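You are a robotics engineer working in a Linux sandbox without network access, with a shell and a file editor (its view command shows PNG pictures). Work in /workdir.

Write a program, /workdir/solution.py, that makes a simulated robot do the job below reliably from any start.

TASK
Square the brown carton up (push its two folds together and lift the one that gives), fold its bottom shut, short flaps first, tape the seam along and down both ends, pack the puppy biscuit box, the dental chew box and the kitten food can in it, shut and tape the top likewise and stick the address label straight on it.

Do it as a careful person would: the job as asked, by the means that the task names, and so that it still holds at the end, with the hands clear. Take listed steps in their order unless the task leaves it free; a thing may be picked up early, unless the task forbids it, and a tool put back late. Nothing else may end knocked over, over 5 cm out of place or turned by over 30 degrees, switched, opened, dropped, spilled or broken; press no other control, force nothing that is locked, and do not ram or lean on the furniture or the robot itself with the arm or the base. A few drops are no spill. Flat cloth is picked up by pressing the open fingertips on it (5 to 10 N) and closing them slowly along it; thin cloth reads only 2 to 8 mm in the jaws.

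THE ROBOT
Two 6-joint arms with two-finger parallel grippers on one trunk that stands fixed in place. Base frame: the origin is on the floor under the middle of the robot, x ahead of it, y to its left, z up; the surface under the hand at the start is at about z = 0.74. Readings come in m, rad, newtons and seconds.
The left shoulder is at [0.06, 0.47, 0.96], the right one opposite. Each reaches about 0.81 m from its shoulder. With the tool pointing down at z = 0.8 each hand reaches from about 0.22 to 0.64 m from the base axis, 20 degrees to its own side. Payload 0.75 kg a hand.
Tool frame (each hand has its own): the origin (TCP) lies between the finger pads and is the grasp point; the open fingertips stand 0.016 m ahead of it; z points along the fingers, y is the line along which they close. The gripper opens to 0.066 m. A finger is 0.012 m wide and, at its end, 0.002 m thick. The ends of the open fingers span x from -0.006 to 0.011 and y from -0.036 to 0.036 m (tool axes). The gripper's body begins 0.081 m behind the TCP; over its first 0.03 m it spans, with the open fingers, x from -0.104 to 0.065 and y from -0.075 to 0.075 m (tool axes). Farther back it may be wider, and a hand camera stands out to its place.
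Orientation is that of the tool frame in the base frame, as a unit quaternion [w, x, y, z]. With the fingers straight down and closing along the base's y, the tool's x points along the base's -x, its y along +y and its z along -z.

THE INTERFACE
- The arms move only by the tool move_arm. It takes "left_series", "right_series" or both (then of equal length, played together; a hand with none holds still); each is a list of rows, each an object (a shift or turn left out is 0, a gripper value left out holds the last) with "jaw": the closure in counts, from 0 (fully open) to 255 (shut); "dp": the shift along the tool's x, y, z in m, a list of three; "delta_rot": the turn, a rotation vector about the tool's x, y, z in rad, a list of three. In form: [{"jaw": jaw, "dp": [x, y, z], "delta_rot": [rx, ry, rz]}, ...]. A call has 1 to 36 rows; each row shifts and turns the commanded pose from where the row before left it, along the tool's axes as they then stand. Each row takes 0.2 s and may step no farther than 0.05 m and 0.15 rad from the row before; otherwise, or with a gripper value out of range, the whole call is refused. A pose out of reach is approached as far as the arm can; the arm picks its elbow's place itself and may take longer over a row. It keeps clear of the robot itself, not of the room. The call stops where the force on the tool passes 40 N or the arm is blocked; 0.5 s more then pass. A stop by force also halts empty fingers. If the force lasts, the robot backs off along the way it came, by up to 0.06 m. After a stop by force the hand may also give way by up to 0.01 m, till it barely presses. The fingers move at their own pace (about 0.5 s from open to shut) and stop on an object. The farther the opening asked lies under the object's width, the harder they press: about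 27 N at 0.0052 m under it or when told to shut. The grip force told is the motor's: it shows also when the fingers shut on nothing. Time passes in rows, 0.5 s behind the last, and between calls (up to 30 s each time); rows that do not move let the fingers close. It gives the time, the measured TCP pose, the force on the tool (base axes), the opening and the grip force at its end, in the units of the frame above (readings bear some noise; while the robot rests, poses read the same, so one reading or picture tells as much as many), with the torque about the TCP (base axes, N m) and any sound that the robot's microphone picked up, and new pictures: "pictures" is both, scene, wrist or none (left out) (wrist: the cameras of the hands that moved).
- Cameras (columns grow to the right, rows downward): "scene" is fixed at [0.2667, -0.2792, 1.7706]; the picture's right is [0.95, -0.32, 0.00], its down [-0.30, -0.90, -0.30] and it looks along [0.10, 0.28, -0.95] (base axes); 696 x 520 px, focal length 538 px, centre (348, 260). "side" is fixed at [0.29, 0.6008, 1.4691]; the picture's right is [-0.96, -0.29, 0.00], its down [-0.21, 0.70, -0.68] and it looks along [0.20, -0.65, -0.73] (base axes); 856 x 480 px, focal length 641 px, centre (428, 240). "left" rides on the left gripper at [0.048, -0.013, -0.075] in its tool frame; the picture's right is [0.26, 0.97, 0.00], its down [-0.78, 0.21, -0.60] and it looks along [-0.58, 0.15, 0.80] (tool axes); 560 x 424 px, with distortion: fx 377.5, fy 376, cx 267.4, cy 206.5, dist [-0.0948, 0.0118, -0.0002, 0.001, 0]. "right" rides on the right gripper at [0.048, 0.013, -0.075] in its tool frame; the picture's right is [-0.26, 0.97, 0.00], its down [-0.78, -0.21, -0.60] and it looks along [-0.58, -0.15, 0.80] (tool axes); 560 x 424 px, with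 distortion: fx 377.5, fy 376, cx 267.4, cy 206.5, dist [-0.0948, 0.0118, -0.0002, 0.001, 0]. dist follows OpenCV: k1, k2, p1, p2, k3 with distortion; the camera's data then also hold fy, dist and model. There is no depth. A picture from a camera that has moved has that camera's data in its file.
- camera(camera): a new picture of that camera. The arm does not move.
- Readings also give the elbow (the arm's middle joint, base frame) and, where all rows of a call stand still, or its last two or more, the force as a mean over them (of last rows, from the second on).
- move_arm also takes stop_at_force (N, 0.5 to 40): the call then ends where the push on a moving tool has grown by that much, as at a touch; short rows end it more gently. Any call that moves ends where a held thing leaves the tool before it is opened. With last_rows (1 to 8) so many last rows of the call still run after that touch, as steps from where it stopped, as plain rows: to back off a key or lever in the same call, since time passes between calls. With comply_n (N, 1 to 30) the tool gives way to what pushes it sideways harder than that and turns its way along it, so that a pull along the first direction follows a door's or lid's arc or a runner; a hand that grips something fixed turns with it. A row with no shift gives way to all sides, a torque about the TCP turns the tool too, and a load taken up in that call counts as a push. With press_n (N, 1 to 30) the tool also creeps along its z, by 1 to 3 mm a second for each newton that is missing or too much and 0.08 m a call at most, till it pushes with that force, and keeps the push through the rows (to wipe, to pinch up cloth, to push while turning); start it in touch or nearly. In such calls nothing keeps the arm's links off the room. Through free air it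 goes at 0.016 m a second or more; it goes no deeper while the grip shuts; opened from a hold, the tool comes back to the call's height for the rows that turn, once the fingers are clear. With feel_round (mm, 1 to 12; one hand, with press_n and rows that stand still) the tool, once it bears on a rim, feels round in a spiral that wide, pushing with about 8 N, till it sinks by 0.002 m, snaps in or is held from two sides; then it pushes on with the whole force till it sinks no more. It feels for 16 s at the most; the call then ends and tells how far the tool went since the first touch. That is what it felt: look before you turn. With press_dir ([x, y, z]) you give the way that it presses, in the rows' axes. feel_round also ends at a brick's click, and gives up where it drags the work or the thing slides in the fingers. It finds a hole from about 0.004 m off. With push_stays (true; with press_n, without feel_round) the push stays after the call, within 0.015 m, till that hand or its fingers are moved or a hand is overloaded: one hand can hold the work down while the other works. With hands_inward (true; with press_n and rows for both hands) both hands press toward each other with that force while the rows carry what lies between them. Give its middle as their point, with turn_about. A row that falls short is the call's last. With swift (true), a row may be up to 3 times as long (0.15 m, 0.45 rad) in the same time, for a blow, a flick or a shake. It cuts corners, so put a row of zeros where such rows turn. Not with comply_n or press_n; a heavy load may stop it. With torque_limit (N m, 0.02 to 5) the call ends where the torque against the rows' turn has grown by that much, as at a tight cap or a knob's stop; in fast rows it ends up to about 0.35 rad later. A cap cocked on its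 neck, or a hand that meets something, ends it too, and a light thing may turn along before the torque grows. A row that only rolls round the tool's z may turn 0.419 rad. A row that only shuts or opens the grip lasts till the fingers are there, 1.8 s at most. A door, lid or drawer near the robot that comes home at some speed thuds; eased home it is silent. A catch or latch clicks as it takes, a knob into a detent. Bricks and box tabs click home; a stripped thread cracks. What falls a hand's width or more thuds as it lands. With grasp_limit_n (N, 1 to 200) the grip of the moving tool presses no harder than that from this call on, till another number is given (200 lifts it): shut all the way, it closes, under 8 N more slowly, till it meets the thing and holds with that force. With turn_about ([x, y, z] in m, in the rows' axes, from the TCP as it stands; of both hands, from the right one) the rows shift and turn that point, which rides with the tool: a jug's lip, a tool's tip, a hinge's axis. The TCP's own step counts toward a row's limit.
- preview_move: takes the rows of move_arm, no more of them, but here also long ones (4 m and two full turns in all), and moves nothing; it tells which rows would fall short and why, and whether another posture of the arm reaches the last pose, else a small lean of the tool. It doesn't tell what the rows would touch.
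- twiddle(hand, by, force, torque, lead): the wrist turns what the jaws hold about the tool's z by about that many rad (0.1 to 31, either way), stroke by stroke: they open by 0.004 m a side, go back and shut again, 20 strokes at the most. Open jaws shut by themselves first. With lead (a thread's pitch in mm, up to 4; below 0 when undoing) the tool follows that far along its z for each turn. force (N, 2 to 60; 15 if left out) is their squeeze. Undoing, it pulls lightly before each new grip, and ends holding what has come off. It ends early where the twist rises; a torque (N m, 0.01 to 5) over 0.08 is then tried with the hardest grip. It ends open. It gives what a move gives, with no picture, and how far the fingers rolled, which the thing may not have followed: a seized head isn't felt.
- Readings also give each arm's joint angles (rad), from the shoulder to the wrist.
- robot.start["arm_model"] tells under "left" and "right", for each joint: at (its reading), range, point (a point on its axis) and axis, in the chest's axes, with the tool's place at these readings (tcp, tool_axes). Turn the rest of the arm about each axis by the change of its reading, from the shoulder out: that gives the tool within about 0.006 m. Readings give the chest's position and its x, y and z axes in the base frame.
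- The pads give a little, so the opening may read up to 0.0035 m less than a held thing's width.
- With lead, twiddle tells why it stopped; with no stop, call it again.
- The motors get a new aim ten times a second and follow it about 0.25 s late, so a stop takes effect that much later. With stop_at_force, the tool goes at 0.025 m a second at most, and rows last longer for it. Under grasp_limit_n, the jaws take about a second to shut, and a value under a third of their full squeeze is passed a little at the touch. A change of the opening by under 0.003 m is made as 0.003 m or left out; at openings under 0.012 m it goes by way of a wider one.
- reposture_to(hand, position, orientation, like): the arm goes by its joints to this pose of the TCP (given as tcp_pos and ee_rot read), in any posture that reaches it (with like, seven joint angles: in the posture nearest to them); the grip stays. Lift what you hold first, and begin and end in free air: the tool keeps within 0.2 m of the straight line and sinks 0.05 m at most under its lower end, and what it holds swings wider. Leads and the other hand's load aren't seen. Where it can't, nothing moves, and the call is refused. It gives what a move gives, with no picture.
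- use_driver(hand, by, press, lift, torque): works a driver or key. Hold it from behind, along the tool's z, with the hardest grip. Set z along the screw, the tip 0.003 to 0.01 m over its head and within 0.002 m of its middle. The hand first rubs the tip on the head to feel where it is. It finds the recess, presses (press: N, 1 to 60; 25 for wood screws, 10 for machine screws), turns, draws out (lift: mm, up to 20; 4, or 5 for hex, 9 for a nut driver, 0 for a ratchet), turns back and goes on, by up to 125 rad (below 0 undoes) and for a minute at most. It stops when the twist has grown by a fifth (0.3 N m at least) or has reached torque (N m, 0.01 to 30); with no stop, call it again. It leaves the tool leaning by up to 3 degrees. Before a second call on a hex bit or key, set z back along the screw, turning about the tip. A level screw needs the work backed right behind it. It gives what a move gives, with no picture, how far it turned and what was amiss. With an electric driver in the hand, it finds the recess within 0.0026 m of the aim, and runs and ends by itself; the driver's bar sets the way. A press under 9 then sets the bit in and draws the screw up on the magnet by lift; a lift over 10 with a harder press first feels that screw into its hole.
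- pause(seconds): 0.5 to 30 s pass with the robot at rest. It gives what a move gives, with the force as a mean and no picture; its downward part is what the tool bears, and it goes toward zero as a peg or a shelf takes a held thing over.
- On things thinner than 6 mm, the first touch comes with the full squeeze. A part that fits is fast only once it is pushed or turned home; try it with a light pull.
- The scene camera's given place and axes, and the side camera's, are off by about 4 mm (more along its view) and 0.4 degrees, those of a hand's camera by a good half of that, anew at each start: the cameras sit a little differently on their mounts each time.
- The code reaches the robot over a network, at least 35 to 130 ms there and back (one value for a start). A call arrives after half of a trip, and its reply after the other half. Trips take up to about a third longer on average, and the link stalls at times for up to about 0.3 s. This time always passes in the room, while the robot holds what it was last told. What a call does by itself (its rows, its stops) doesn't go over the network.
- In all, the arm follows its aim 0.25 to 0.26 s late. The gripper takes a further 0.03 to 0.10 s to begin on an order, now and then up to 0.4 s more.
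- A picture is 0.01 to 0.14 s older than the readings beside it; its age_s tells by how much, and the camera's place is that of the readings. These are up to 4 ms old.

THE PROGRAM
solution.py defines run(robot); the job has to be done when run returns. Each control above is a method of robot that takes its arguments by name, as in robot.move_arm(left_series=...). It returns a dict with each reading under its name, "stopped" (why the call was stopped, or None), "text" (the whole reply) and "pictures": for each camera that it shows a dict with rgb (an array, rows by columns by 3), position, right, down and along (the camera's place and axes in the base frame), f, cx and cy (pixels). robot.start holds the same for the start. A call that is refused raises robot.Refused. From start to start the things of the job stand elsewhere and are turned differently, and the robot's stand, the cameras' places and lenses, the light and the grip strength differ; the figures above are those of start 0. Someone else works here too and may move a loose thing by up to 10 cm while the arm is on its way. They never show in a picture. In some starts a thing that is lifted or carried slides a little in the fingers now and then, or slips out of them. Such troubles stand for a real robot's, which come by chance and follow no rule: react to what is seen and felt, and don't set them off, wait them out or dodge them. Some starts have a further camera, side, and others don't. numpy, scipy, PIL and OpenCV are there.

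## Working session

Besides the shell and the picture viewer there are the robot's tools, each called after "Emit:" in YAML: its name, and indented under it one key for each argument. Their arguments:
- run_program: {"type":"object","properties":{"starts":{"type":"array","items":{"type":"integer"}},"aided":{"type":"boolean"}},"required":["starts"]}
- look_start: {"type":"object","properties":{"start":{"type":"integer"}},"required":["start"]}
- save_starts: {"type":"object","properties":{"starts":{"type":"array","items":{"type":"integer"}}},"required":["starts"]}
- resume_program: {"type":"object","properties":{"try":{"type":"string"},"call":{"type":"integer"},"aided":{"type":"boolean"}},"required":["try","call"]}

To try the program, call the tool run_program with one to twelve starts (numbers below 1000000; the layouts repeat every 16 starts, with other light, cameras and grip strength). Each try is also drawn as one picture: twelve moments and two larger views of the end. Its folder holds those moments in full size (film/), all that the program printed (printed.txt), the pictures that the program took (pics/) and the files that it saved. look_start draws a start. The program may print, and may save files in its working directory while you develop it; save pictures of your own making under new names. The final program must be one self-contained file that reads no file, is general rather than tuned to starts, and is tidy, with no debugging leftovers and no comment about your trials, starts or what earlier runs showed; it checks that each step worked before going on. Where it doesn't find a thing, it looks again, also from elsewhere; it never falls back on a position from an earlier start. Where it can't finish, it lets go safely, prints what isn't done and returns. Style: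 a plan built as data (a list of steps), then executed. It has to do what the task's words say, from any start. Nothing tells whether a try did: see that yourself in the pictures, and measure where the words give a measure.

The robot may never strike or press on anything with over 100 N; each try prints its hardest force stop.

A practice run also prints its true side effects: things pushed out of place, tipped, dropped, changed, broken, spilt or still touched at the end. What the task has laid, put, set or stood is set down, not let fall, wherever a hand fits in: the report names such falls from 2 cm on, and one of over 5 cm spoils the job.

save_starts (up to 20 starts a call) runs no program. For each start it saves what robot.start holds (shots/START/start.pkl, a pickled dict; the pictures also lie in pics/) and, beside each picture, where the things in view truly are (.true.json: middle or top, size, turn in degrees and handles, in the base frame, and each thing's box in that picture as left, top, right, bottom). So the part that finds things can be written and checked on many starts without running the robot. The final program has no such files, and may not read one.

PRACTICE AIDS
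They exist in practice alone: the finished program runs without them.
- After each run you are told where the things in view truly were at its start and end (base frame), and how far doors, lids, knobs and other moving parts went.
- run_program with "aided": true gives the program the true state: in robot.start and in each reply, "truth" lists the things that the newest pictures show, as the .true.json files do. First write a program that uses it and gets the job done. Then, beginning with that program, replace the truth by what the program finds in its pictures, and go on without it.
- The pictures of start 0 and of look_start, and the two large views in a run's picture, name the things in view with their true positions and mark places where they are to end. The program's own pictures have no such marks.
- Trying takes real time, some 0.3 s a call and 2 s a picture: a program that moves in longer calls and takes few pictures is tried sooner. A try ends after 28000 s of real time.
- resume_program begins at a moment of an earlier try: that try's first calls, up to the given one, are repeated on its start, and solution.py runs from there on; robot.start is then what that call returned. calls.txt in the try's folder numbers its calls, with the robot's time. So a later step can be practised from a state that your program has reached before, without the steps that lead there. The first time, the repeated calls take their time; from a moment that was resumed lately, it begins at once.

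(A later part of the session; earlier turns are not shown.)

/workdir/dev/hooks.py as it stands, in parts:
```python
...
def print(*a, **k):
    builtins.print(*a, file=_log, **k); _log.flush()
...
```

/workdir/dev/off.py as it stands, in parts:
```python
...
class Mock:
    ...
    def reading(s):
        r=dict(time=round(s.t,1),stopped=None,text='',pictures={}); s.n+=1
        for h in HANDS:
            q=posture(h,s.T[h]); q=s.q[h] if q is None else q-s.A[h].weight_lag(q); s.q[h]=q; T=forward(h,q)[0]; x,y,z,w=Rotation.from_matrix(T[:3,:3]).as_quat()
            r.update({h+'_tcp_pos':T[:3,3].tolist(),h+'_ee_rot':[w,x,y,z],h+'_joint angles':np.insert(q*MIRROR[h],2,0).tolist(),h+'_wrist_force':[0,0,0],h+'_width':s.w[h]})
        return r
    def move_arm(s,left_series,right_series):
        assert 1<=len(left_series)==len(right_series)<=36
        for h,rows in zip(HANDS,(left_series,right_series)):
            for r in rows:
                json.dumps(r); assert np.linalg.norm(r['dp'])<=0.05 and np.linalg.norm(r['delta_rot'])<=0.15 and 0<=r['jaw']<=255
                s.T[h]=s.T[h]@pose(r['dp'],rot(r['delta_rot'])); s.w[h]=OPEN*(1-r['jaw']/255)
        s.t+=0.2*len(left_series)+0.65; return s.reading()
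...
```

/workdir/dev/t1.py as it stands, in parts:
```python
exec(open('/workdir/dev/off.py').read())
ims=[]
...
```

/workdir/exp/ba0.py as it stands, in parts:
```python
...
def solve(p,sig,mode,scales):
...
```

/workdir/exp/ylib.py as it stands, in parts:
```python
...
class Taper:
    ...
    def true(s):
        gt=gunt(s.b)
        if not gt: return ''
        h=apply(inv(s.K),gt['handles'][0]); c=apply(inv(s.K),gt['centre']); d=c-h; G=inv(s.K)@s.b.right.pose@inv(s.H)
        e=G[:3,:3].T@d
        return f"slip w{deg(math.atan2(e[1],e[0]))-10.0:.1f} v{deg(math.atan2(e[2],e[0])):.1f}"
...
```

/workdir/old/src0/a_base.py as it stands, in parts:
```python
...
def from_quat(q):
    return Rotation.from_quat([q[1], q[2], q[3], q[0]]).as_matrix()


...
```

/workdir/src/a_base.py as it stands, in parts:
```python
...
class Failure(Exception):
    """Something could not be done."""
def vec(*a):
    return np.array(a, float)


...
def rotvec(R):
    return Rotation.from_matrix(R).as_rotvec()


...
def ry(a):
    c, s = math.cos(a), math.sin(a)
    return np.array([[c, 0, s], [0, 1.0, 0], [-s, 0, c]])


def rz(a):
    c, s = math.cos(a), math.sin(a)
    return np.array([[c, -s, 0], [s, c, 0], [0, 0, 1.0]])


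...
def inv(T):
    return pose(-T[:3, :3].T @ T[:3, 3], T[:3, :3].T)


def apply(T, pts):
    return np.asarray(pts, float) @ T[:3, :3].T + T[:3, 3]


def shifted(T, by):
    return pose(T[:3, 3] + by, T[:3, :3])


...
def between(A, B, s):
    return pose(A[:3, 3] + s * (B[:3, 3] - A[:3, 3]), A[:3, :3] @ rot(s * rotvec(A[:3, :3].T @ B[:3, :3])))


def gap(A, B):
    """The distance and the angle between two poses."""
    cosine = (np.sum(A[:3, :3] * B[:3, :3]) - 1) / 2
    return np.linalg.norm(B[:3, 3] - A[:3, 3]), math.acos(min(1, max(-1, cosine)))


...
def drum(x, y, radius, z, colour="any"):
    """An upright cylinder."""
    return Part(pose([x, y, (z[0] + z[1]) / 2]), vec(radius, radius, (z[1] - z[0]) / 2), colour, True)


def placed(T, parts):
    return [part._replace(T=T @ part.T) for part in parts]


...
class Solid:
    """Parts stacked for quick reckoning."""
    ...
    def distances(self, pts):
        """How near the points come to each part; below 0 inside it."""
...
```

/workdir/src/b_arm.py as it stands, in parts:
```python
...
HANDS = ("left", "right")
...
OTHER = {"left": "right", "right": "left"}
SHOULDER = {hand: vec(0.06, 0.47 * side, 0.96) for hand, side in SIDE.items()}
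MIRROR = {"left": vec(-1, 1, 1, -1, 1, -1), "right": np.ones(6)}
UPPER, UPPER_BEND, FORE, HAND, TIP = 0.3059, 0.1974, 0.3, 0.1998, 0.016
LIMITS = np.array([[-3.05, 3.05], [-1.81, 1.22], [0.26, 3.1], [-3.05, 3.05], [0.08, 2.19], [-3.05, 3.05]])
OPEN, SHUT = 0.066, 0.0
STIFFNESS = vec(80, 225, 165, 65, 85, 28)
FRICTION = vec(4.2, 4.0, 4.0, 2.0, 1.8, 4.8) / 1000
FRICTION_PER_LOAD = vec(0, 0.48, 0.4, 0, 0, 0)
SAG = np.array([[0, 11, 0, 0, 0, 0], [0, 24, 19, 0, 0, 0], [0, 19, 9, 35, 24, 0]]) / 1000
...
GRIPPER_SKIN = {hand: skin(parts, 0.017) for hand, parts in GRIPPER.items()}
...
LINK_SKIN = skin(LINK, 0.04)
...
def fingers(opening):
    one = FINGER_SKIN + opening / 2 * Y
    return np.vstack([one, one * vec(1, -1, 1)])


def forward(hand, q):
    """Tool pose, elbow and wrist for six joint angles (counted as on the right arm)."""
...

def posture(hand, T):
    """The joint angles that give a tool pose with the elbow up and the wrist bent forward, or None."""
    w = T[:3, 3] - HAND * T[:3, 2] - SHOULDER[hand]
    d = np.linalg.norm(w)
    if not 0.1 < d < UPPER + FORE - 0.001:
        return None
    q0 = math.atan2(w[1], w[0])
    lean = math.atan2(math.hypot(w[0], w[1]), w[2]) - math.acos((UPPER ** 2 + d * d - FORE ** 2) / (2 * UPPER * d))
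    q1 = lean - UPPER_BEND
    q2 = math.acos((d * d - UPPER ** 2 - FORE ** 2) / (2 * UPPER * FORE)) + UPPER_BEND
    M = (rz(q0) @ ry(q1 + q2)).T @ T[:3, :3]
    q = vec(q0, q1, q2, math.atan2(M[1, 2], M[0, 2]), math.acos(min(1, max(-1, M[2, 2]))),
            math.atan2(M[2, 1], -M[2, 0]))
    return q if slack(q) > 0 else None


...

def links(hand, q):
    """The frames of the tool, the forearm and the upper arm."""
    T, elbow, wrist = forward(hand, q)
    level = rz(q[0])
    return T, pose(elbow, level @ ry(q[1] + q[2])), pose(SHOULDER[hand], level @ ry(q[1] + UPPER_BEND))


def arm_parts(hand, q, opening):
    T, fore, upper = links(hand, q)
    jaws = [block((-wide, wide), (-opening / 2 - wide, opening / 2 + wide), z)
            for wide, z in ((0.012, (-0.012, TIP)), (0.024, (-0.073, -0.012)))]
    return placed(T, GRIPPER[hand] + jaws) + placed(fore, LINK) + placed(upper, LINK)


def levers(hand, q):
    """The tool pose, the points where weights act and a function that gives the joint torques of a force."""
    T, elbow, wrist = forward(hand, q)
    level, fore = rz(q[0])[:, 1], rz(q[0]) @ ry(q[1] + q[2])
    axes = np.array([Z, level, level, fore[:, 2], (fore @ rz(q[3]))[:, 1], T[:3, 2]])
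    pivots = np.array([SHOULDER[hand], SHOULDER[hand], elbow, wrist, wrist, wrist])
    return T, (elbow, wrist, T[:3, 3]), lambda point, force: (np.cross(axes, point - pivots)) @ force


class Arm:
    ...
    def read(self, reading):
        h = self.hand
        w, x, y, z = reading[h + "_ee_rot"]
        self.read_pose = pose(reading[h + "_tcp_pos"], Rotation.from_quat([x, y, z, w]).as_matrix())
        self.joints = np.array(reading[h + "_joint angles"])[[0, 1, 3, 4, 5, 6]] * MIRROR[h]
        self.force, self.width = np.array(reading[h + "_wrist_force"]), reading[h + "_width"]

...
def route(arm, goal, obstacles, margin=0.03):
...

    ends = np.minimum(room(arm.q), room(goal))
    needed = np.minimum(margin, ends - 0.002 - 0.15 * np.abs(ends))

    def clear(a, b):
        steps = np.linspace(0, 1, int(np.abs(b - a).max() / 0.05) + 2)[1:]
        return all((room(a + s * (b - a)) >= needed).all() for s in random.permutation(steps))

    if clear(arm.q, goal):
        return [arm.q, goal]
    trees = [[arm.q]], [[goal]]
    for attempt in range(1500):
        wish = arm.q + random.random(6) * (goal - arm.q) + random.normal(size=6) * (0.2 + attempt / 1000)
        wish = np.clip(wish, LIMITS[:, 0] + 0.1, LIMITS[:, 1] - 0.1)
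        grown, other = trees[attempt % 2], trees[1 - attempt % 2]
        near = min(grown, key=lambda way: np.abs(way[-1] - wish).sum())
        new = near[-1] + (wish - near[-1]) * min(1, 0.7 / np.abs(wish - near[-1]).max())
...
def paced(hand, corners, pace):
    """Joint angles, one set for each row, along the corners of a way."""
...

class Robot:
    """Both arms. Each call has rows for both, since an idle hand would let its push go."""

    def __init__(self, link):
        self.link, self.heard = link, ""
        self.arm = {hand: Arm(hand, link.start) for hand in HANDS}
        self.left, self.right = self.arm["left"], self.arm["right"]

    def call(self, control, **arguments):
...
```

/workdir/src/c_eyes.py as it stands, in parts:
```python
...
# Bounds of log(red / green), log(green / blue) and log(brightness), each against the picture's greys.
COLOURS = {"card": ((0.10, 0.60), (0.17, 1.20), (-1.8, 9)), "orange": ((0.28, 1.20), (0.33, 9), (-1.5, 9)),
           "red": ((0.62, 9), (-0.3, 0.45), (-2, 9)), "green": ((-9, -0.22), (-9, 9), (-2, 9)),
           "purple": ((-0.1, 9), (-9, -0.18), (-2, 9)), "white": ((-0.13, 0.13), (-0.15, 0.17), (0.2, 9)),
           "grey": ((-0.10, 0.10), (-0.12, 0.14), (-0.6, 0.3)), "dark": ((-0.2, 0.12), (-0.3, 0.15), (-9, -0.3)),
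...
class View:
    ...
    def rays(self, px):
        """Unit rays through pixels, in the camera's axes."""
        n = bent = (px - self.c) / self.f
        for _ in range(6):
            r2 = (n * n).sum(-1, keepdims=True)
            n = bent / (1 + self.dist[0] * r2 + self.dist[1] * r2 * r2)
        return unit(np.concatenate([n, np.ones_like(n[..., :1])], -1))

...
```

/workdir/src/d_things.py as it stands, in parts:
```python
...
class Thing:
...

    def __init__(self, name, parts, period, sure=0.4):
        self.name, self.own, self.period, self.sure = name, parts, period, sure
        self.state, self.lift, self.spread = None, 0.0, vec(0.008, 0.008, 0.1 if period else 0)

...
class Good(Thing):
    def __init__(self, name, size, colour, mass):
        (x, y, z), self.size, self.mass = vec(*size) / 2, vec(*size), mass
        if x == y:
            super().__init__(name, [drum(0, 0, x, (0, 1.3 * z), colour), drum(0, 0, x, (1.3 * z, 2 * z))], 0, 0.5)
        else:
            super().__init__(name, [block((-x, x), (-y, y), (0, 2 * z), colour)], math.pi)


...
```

View /workdir/v/m.png

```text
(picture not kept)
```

```bash
cd /workdir && python3 - <<'E'
import re
p='src/c_eyes.py'; s=open(p).read()
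s=s.replace('"orange": ((0.31, 1.20), (0.50, 9), (-1.5, 9))','"orange": ((0.28, 1.20), (0.33, 9), (-1.5, 9))').replace('"purple": ((-0.1, 9), (-9, -0.25), (-2, 9))','"purple": ((-0.1, 9), (-9, -0.18), (-2, 9))')
open(p,'w').write(s)
p='src/d_things.py'; s=open(p).read()
s=s.replace('''    for _ in range(4):
        k, n = np.unravel_index(scores.argmax(), scores.shape)
        states.append(np.concatenate([places[n, :2], [yaws[k]], state[3:]]))
        scores[max(k - 1, 0):k + 2, np.linalg.norm(places - places[n], axis=1) < 0.02] = -1''','''    for _ in range(6):
        k, n = np.unravel_index(scores.argmax(), scores.shape)
        states.append(np.concatenate([places[n, :2], [yaws[k]], state[3:]]))
        scores[max(k - 1, 0):k + 2, np.linalg.norm(places - places[n], axis=1) < 0.028] = -1''')
s=s.replace("drum(0, 0, x, (1.3 * z, 2 * z))], 0, 0.3)","drum(0, 0, x, (1.3 * z, 2 * z))], 0, 0.5)")
s=s.replace("[drum(0, 0, x, (0, 1.3 * z), colour), drum(0, 0, x, (1.3 * z, 2 * z))], 0, 0.5)","[drum(0, 0, x, (0, 1.3 * z), colour), drum(0, 0, x, (1.3 * z, 2 * z))], 0, 0.5)")
open(p,'w').write(s)
E
python3 dev/t1.py
```

```text
1 edge 0.27500000000000013
   brown carton       err [2.5 4.7] 0.5 q [862.73   0.69] [0.64, 0.68, 0.56, 0.7, 0.74] 1.3s
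   tape gun           err [3.5 4.3] -0.5 q [661.13   0.81] [0.81, 0.82, 0.83, 0.76, 0.72] 0.9s
   address label      err [-2.9  4.9] 0.8 q [304.44   0.53] [0.6, 0.67, 0.47, 0.43, 0.25] 0.6s
   puppy biscuit box  err [0.7 5.8] 0.3 q [255.67   0.77] [0.79, 0.65, 0.77, 0.74, 0.53] 0.5s
   dental chew box    err [0.3 3.4] 1.1 q [250.33   0.86] [0.83, 0.83, 0.75, 0.62, 0.87] 0.5s
   kitten food can    err [1.5 2.9] -77.0 q [343.78   0.86] [0.83, 0.79, 0.83, 0.84, 0.75] 0.5s
2 edge 0.21800000000000005
   brown carton       err [-5.7 -2.1] -0.2 q [744.26   0.64] [0.59, 0.52, 0.52, 0.7, 0.72] 1.2s
   tape gun           err [-12.   -1.1] -2.2 q [492.75   0.76] [0.75, 0.71, 0.8, 0.7, 0.72] 0.7s
   address label      err [-5.6 -4.3] 0.0 q [607.42   0.75] [0.67, 0.75, 0.77, 0.65, 0.79] 0.6s
   puppy biscuit box  err [-4.2 -3.6] -0.9 q [226.44   0.8 ] [0.81, 0.75, 0.75, 0.73, 0.54] 0.5s
   dental chew box    err [-4.7 -3. ] -0.0 q [239.82   0.76] [0.48, 0.77, 0.76, 0.79, 0.77] 0.5s
   kitten food can    err [-5.4 -3.1] -72.0 q [285.34   0.78] [0.79, 0.79, 0.8, 0.67, 0.51] 0.4s
4 edge 0.27500000000000013
   brown carton       err [3.2 0.1] -0.3 q [914.31   0.71] [0.69, 0.6, 0.77, 0.7, 0.72] 1.4s
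   tape gun           err [-1.5 -1.2] -0.9 q [588.24   0.84] [0.87, 0.8, 0.77, 0.82, 0.8] 0.8s
   address label      err [ 2.8 -0.1] -0.2 q [433.25   0.62] [0.7, 0.69, 0.46, 0.66, 0.53] 0.6s
   puppy biscuit box  err [2.8 0.1] -0.4 q [168.77   0.65] [0.67, 0.73, 0.46, 0.48, 0.63] 0.5s
   dental chew box    err [ 3.5 -0.1] -0.3 q [215.38   0.8 ] [0.82, 0.79, 0.41, 0.67, 0.81] 0.5s
   kitten food can    err [ 3.5 -0.5] 85.0 q [287.1    0.88] [0.85, 0.78, 0.79, 0.76, 0.86] 0.4s
12 edge 0.22100000000000006
   brown carton       err [-1.  -2.8] -0.5 q [905.18   0.7 ] [0.61, 0.7, 0.65, 0.75, 0.71] 1.3s
   tape gun           err [-5.2 -0.9] -1.4 q [610.85   0.81] [0.78, 0.78, 0.83, 0.79, 0.72] 0.7s
   address label      err [-2.3 -3. ] 0.1 q [515.11   0.68] [0.67, 0.68, 0.67, 0.63, 0.63] 0.5s
   puppy biscuit box  err [-0.6 -2. ] -0.8 q [189.61   0.68] [0.66, 0.65, 0.64, 0.53, 0.66] 0.5s
   dental chew box    err [ 0.3 -2.7] -0.0 q [244.95   0.84] [0.76, 0.82, 0.68, 0.82, 0.79] 0.5s
   kitten food can    err [-0.5 -4. ] 78.0 q [315.35   0.82] [0.71, 0.81, 0.83, 0.8, 0.68] 0.4s
```

```bash
cd /workdir && cp -r src old/src1 && python3 - <<'E'
p='src/b_arm.py'; s=open(p).read()
a=s.index('def posture(hand, T):'); b=s.index('def links(hand, q):')
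s=s[:a]+'''def solve(hand, T):
    """The joint angles for a tool pose, with the elbow up and the wrist bent forward, and how far they keep from
    their nearest limit: below 0 where the pose is out of reach."""
    w = T[:3, 3] - HAND * T[:3, 2] - SHOULDER[hand]
    far = math.hypot(*w)
    d = min(max(far, 0.05), UPPER + FORE - 0.0001)
    q0 = math.atan2(w[1], w[0])
    lean = math.atan2(math.hypot(w[0], w[1]), w[2]) - math.acos((UPPER ** 2 + d * d - FORE ** 2) / (2 * UPPER * d))
    q1 = lean - UPPER_BEND
    q2 = math.acos((d * d - UPPER ** 2 - FORE ** 2) / (2 * UPPER * FORE)) + UPPER_BEND
    M = (rz(q0) @ ry(q1 + q2)).T @ T[:3, :3]
    q = vec(q0, q1, q2, math.atan2(M[1, 2], M[0, 2]), math.acos(min(1, max(-1, M[2, 2]))),
            math.atan2(M[2, 1], -M[2, 0]))
    return q, min((q - LIMITS[:, 0]).min(), (LIMITS[:, 1] - q).min()) - 10 * abs(far - d)


def posture(hand, T):
    q, slack = solve(hand, T)
    if slack <= 0:
        raise Failure(f"the {hand} arm cannot reach {T[:3, 3].round(3)}")
    return q


'''+s[b:]
a=s.index('def levers(hand, q):')
s=s[:a]+'''def arm_skin(hand, q, opening):
    """Points on the fingers, and on the rest of the hand and the forearm."""
    T, fore, _ = links(hand, q)
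    return apply(T, fingers(opening)), np.vstack([apply(T, GRIPPER_SKIN[hand]), apply(fore, LINK_SKIN)])


def levers(hand, q):
    """The tool pose, the points where weights act and a function that gives the joint torques of a force."""
    T, elbow, wrist = forward(hand, q)
    level, fore = rz(q[0])[:, 1], rz(q[0]) @ ry(q[1] + q[2])
    axes = np.array([Z, level, level, fore[:, 2], (fore @ rz(q[3]))[:, 1], T[:3, 2]])
    pivots = np.array([SHOULDER[hand], SHOULDER[hand], elbow, wrist, wrist, wrist])
    return T, (elbow, wrist, T[:3, 3]), lambda point, force: (np.cross(axes, point - pivots)) @ force


class Load:
    """What a hand carries, and the point with which it touches. All is given in a frame that the tool stands in
    at the pose grip."""

    def __init__(self, parts=(), grip=np.eye(4), mass=0.0, centre=(0, 0, 0), touch=None):
        self.parts, self.grip, self.mass = placed(inv(grip), parts), grip, mass
        self.skin = skin(self.parts, 0.02) if parts else np.zeros((0, 3))
        self.centre, self.touch = apply(inv(grip), centre), TIP * Z if touch is None else apply(inv(grip), touch)


class Arm:
    """One soft arm. It leads each wanted pose by the sag and the friction of its joints, and by the wanted push."""

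    def __init__(self, hand, reading):
        self.hand, self.opening, self.load, self.anchored = hand, OPEN, Load(), False
        self.zero, self.flex, self.play, self.way = np.zeros((4, 6))
        self.read(reading)
        self.sent = self.read_pose
        self.stay()

    def read(self, reading):
        h = self.hand
        w, x, y, z = reading[h + "_ee_rot"]
        self.read_pose = pose(reading[h + "_tcp_pos"], Rotation.from_quat([x, y, z, w]).as_matrix())
        self.joints = np.array(reading[h + "_joint angles"])[[0, 1, 3, 4, 5, 6]] * MIRROR[h]
        self.width = reading[h + "_width"]

    def weight_lag(self, q):
        T, points, torque = levers(self.hand, q)
        lag = sum(sag * torque(point, Z) for sag, point in zip(SAG, points))
        return lag + torque(apply(T, self.load.centre), 9.81 * self.load.mass * Z) / STIFFNESS

    def error(self, lag):
        """How far the joints truly stand from their readings."""
        return self.zero - self.flex * lag - self.play * np.tanh(lag / 0.0005)

    @property
    def true_joints(self):
        return self.joints + self.error(self.weight_lag(self.joints))

    @property
    def pose(self):
        return forward(self.hand, self.true_joints)[0]

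    @property
    def miss(self):
        """How far the point that touches stands from its goal."""
        return apply(self.pose, self.load.touch) - apply(self.goal, self.load.touch)

    def stay(self):
        """Want the pose that the arm has now."""
        self.q, self.goal, self.push, self.offset = self.true_joints, self.pose, np.zeros(3), np.zeros(3)

    def feel(self):
        """From now on allow for where the surface truly is along the push, and steer against the miss across it."""
        way = self.push / max(np.linalg.norm(self.push), 1e-9)
        steered = self.offset - 0.7 * self.miss
        self.offset = np.clip(steered + way * (way @ (self.miss - steered)), -0.015, 0.015)

    def skin(self, q):
        return np.vstack([*arm_skin(self.hand, q, self.opening), apply(forward(self.hand, q)[0], self.load.skin)])

    def parts(self, q):
        return arm_parts(self.hand, q, self.opening) + placed(forward(self.hand, q)[0], self.load.parts)

    def lead(self, q, way, push):
        """The pose to command so that the joints come to q and the hand pushes as wanted."""
        T, _, torque = levers(self.hand, q)
        lag = self.weight_lag(q)
        friction = way * (FRICTION + FRICTION_PER_LOAD * np.abs(lag))
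        give = torque(apply(T, self.load.touch), push) / STIFFNESS
        return forward(self.hand, q - self.error(lag) + lag + friction + give)[0]

    def follow(self, stations):
        """The commanded poses and openings along a list of (pose, push, opening), and the state that they end in."""
        commands, q, way = [], self.q, self.way
        for T, push, opening in stations:
            last, wanted = q, shifted(T, self.offset)
            if max(gap(forward(self.hand, q)[0], wanted)) > 1e-6:
                q = posture(self.hand, wanted)
            if np.abs(q - last).max() > 1.5:
                raise Failure(f"the {self.hand} wrist would have to swing round")
            way = np.clip(way + (q - last) / 0.002, -1, 1)
            commands.append((self.lead(q, way, push), opening))
        return commands, (T, q, way, push)


def route(arm, goal, obstacles, margin=0.03):
    """Joint angles at the corners of a way to the goal posture that keeps clear of the obstacles."""
    solid, random = Solid(obstacles), np.random.default_rng(0)
    ends = np.minimum(solid.distances(arm.skin(arm.q)), solid.distances(arm.skin(goal)))
    needed = np.minimum(margin, ends - 0.002 - 0.15 * np.abs(ends))

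    def clear(a, b):
        steps = np.linspace(0, 1, int(np.abs(b - a).max() / 0.05) + 2)[1:]
        return all((solid.distances(arm.skin(a + s * (b - a))) >= needed).all() for s in random.permutation(steps))

'''+s[s.index('    if clear(arm.q, goal):'):s.index('class Robot:')]+'''def listed(poses):
    return [poses] if isinstance(poses, np.ndarray) else list(poses)


def lay_out(stations, left=(), right=(), push=None, jaws=None, speed=0.025, turn=0.1, dwell=0):
    """Add a leg to the hands' stations, one for each row.

    The hands go together through their poses, at a speed and a turn per row, and then rest for some rows.
    push gives a hand the force (N) that it is to exert from now on, jaws its opening (m).
    """
    paths = {hand: [stations[hand][-1][0]] + listed(poses) for hand, poses in zip(HANDS, (left, right))}
    count = max(2, *map(len, paths.values())) + dwell
    paths = {hand: path + path[-1:] * (count - len(path)) for hand, path in paths.items()}
    pushes = {hand: (way[-1][1], np.asarray((push or {}).get(hand, way[-1][1]), float))
              for hand, way in stations.items()}
    openings = {hand: (jaws or {}).get(hand, way[-1][2]) for hand, way in stations.items()}
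    for k in range(count - 1):
        rows = max(max(d / speed, a / turn) for d, a in [gap(path[k], path[k + 1]) for path in paths.values()])
        if k == 0:
            rows = max(rows, *(np.linalg.norm(b - a) / 3 for a, b in pushes.values()))
        rows = max(1, math.ceil(rows - 1e-4))
        for s, (hand, (a, b)) in itertools.product(np.arange(1, rows + 1) / rows, pushes.items()):
            stations[hand].append((between(paths[hand][k], paths[hand][k + 1], s), b if k else a + s * (b - a),
                                   openings[hand]))


class Robot:
    """Both arms. Each call has rows for both, since an idle hand would let its push go."""

    def __init__(self, link):
        self.link, self.heard, self.grip_limit = link, "", FULL_GRIP
        self.arm = {hand: Arm(hand, link.start) for hand in HANDS}
        self.left, self.right = self.arm["left"], self.arm["right"]

    def call(self, control, **arguments):
        try:
            reading = getattr(self.link, control)(**arguments)
        except self.link.Refused as refusal:
            raise Failure(f"the robot refused a move ({refusal})") from refusal
        for arm in self.arm.values():
            arm.read(reading)
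        self.heard += reading["text"]
        return reading

    def move(self, *legs, may_stop=False):
        """Carry out legs (see lay_out) in one sweep. Returns whether they ran to their end."""
        stations = {hand: [(arm.goal, arm.push, arm.opening)] for hand, arm in self.arm.items()}
        for leg in legs:
            lay_out(stations, **leg)
        commands, ends = zip(*(self.arm[hand].follow(stations[hand][1:]) for hand in HANDS))
        stopped = self.play(commands)
        for (hand, arm), end in zip(self.arm.items(), ends):
            if not stopped:
                arm.goal, arm.q, arm.way, arm.push = end
                continue
            arm.sent, arm.anchored = arm.read_pose, False
            if any(hand in leg or hand in leg.get("push", ()) for leg in legs):
                arm.stay()
        if stopped and not may_stop:
            raise Failure(f"a move was stopped ({stopped})")
        return not stopped

    def play(self, commands):
        """Send both hands' commanded poses and openings as rows. Returns why they were stopped, or None."""
        rows = [[(arm.sent, arm.opening) for arm in self.arm.values()]]
        for row in zip(*commands):
            pairs = [(A, B, opening) for (A, _), (B, opening) in zip(rows[-1], row)]
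            pieces = math.ceil(max(max(d / 0.049, a / 0.148, 1) for d, a in [gap(A, B) for A, B, _ in pairs]))
            rows += [[(between(A, B, (k + 1) / pieces), opening) for A, B, opening in pairs] for k in range(pieces)]
        for first in range(0, len(rows) - 1, 36):
            series = {}
            for arm, own in zip(self.arm.values(), zip(*rows[first:first + 37])):
                steps = [(inv(A) @ B, opening) for (A, _), (B, opening) in zip(own, own[1:])]
                series[arm.hand + "_series"] = [
                    {"jaw": round(255 * (1 - opening / OPEN)), "dp": D[:3, 3].round(7).tolist(),
                     "delta_rot": rotvec(D[:3, :3]).round(7).tolist()} for D, opening in steps]
                arm.sent, arm.opening = own[-1]
            reading = self.call("move_arm", grasp_limit_n=self.grip_limit, **series)
            if reading["stopped"] or "approached as far" in reading["text"]:
                return reading["stopped"] or "out of reach"
        return None

    def anchor(self, hand):
        """In free air: go to the goal by the joints, after which the commanded pose is known exactly."""
        arm = self.arm[hand]
        arm.push, arm.anchored = np.zeros(3), True
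        arm.sent = arm.lead(arm.q, arm.way, arm.push)
        x, y, z, w = Rotation.from_matrix(arm.sent[:3, :3]).as_quat().tolist()
        self.call("reposture_to", hand=hand, position=arm.sent[:3, 3].tolist(), orientation=[w, x, y, z],
                  like=np.insert(arm.q * MIRROR[hand], 2, 0.0).tolist())

    def travel(self, obstacles, goals, jaws=None):
        """Take hands through free air to their goals, round the obstacles and each other."""
        ends, rows = {hand: posture(hand, T) for hand, T in goals.items()}, {}
        order = sorted(ends, key=lambda hand: -self.apart({hand: ends[hand]}))
        for hand in order:
            arm, other = self.arm[hand], self.arm[OTHER[hand]]
            arm.offset, arm.opening = np.zeros(3), (jaws or {}).get(hand, arm.opening)
            beside = other.parts(ends[other.hand] if other.hand in rows else other.q)
            rows[hand] = paced(hand, route(arm, ends[hand], obstacles + beside), 0.5 if arm.load.parts else 1)
        together = all(self.apart({hand: way[min(k, len(way) - 1)] for hand, way in rows.items()}) > 0.04
                       for k in range(max(map(len, rows.values()))))
        for hands in [order] if together else [[hand] for hand in order]:
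            self.move(dict({hand: [forward(hand, q)[0] for q in rows[hand]] for hand in hands}, speed=1, turn=1))
        for hand in order:
            arm = self.arm[hand]
            if (not arm.anchored or np.linalg.norm(arm.miss) > 0.015) and not self.arm[OTHER[hand]].push.any():
                self.anchor(hand)

    def apart(self, joints):
        """The room between the arms, with some of them at other joint angles."""
        left, right = (joints.get(hand, self.arm[hand].q) for hand in HANDS)
        return Solid(self.right.parts(right)).distances(self.left.skin(left)).min()
'''
s=s.replace("OPEN, SHUT = 0.066, 0.0\n","OPEN, SHUT, FULL_GRIP = 0.066, 0.0, 200\n")
open(p,'w').write(s)
p='src/d_things.py'; s=open(p).read()
s=s.replace("def __init__(self, name, parts, period, sure=0.4):","def __init__(self, name, parts, period, sure=0.45):")
open(p,'w').write(s)
p='dev/off.py'; s=open(p).read()
s=s.replace("q=posture(h,s.T[h]); q=s.q[h] if q is None else q-s.A[h].weight_lag(q);","q=solve(h,s.T[h])[0]; q=q-s.A[h].weight_lag(q);").replace("def move_arm(s,left_series,right_series):","def move_arm(s,left_series,right_series,grasp_limit_n=0):")
open(p,'w').write(s)
E
cat exp/grip.py | head -30; python3 - <<'E'
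import json,glob
for n in range(16):
    for f in glob.glob(f'/workdir/shots/{n}/pics/*.true.json'):
        t=json.load(open(f)); t=t if isinstance(t,list) else t.get('things',t)
        g=[x for x in t if x['name']=='red tape gun']
        if g: print(n,g[0]['handles'],g[0]['centre'],g[0]['yaw'],g[0]['size']); break
E
grep -h "gun" runs/087_start1/*.txt | head -3; ls runs/088_start1
```

```text
def box_pts(x,y,z,step=0.01):
    g=[np.linspace(a,b,max(2,int(math.ceil((b-a)/step))+1)) for a,b in (x,y,z)]
    P=np.stack(np.meshgrid(*g,indexing='ij'),-1); m=np.ones(P.shape[:3],bool); m[1:-1,1:-1,1:-1]=False
    return P[m]
def finger_pts(w):
    P=[]
    for z in np.arange(0.016,-0.076,-0.005):
        hx=min(0.003+(0.016-z)*0.32,0.023); t=min(0.002+(0.016-z)*0.37,0.025)
        for s in (1,-1): P+=[(x,s*(w/2+y),z) for x in (-hx,0,hx) for y in (0,t)]
    return np.array(P)
def body_pts(h):
    s=-0.013 if h=='left' else 0.013
    return np.vstack([box_pts((-0.035,0.022),(-0.075,0.075),(-0.098,-0.073)),box_pts((0.02,0.062),(s-0.012,s+0.012),(-0.09,-0.068)),
      box_pts((-0.04,0.02),(-0.022,0.022),(-0.135,-0.098)),box_pts((-0.105,-0.04),(-0.027,0.027),(-0.14,-0.097)),box_pts((-0.032,0.032),(-0.032,0.032),(-0.215,-0.135))])
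BODY={h:body_pts(h) for h in HANDS}
def arm_pts(h,T,w=0.0,q=None,fingers=True):
    P=[apply(T,BODY[h])]
    if fingers: P.append(apply(T,finger_pts(w)))
    if q is not None:
        _,e,wr=forward(h,q); R=aim(wr-e,x=[0.01,0.02,1]); P.append(apply(pose(wr,R),box_pts((-0.035,0.035),(-0.035,0.035),(-0.3,0.0),0.025)))
    return np.vstack(P)
def best_q(h,T):
    c=[q for q in postures(h,T) if slack(q)>0.03 and q[4]>0]
    return c[0] if c else None
def stand_gap(P):
    e=np.column_stack([P[:,0]-0.172,P[:,2]-0.833])
    return e.max(1).min()
calls.txt
film
film.png
log.txt
pics
printed.txt
solution.py
views.pkl
```

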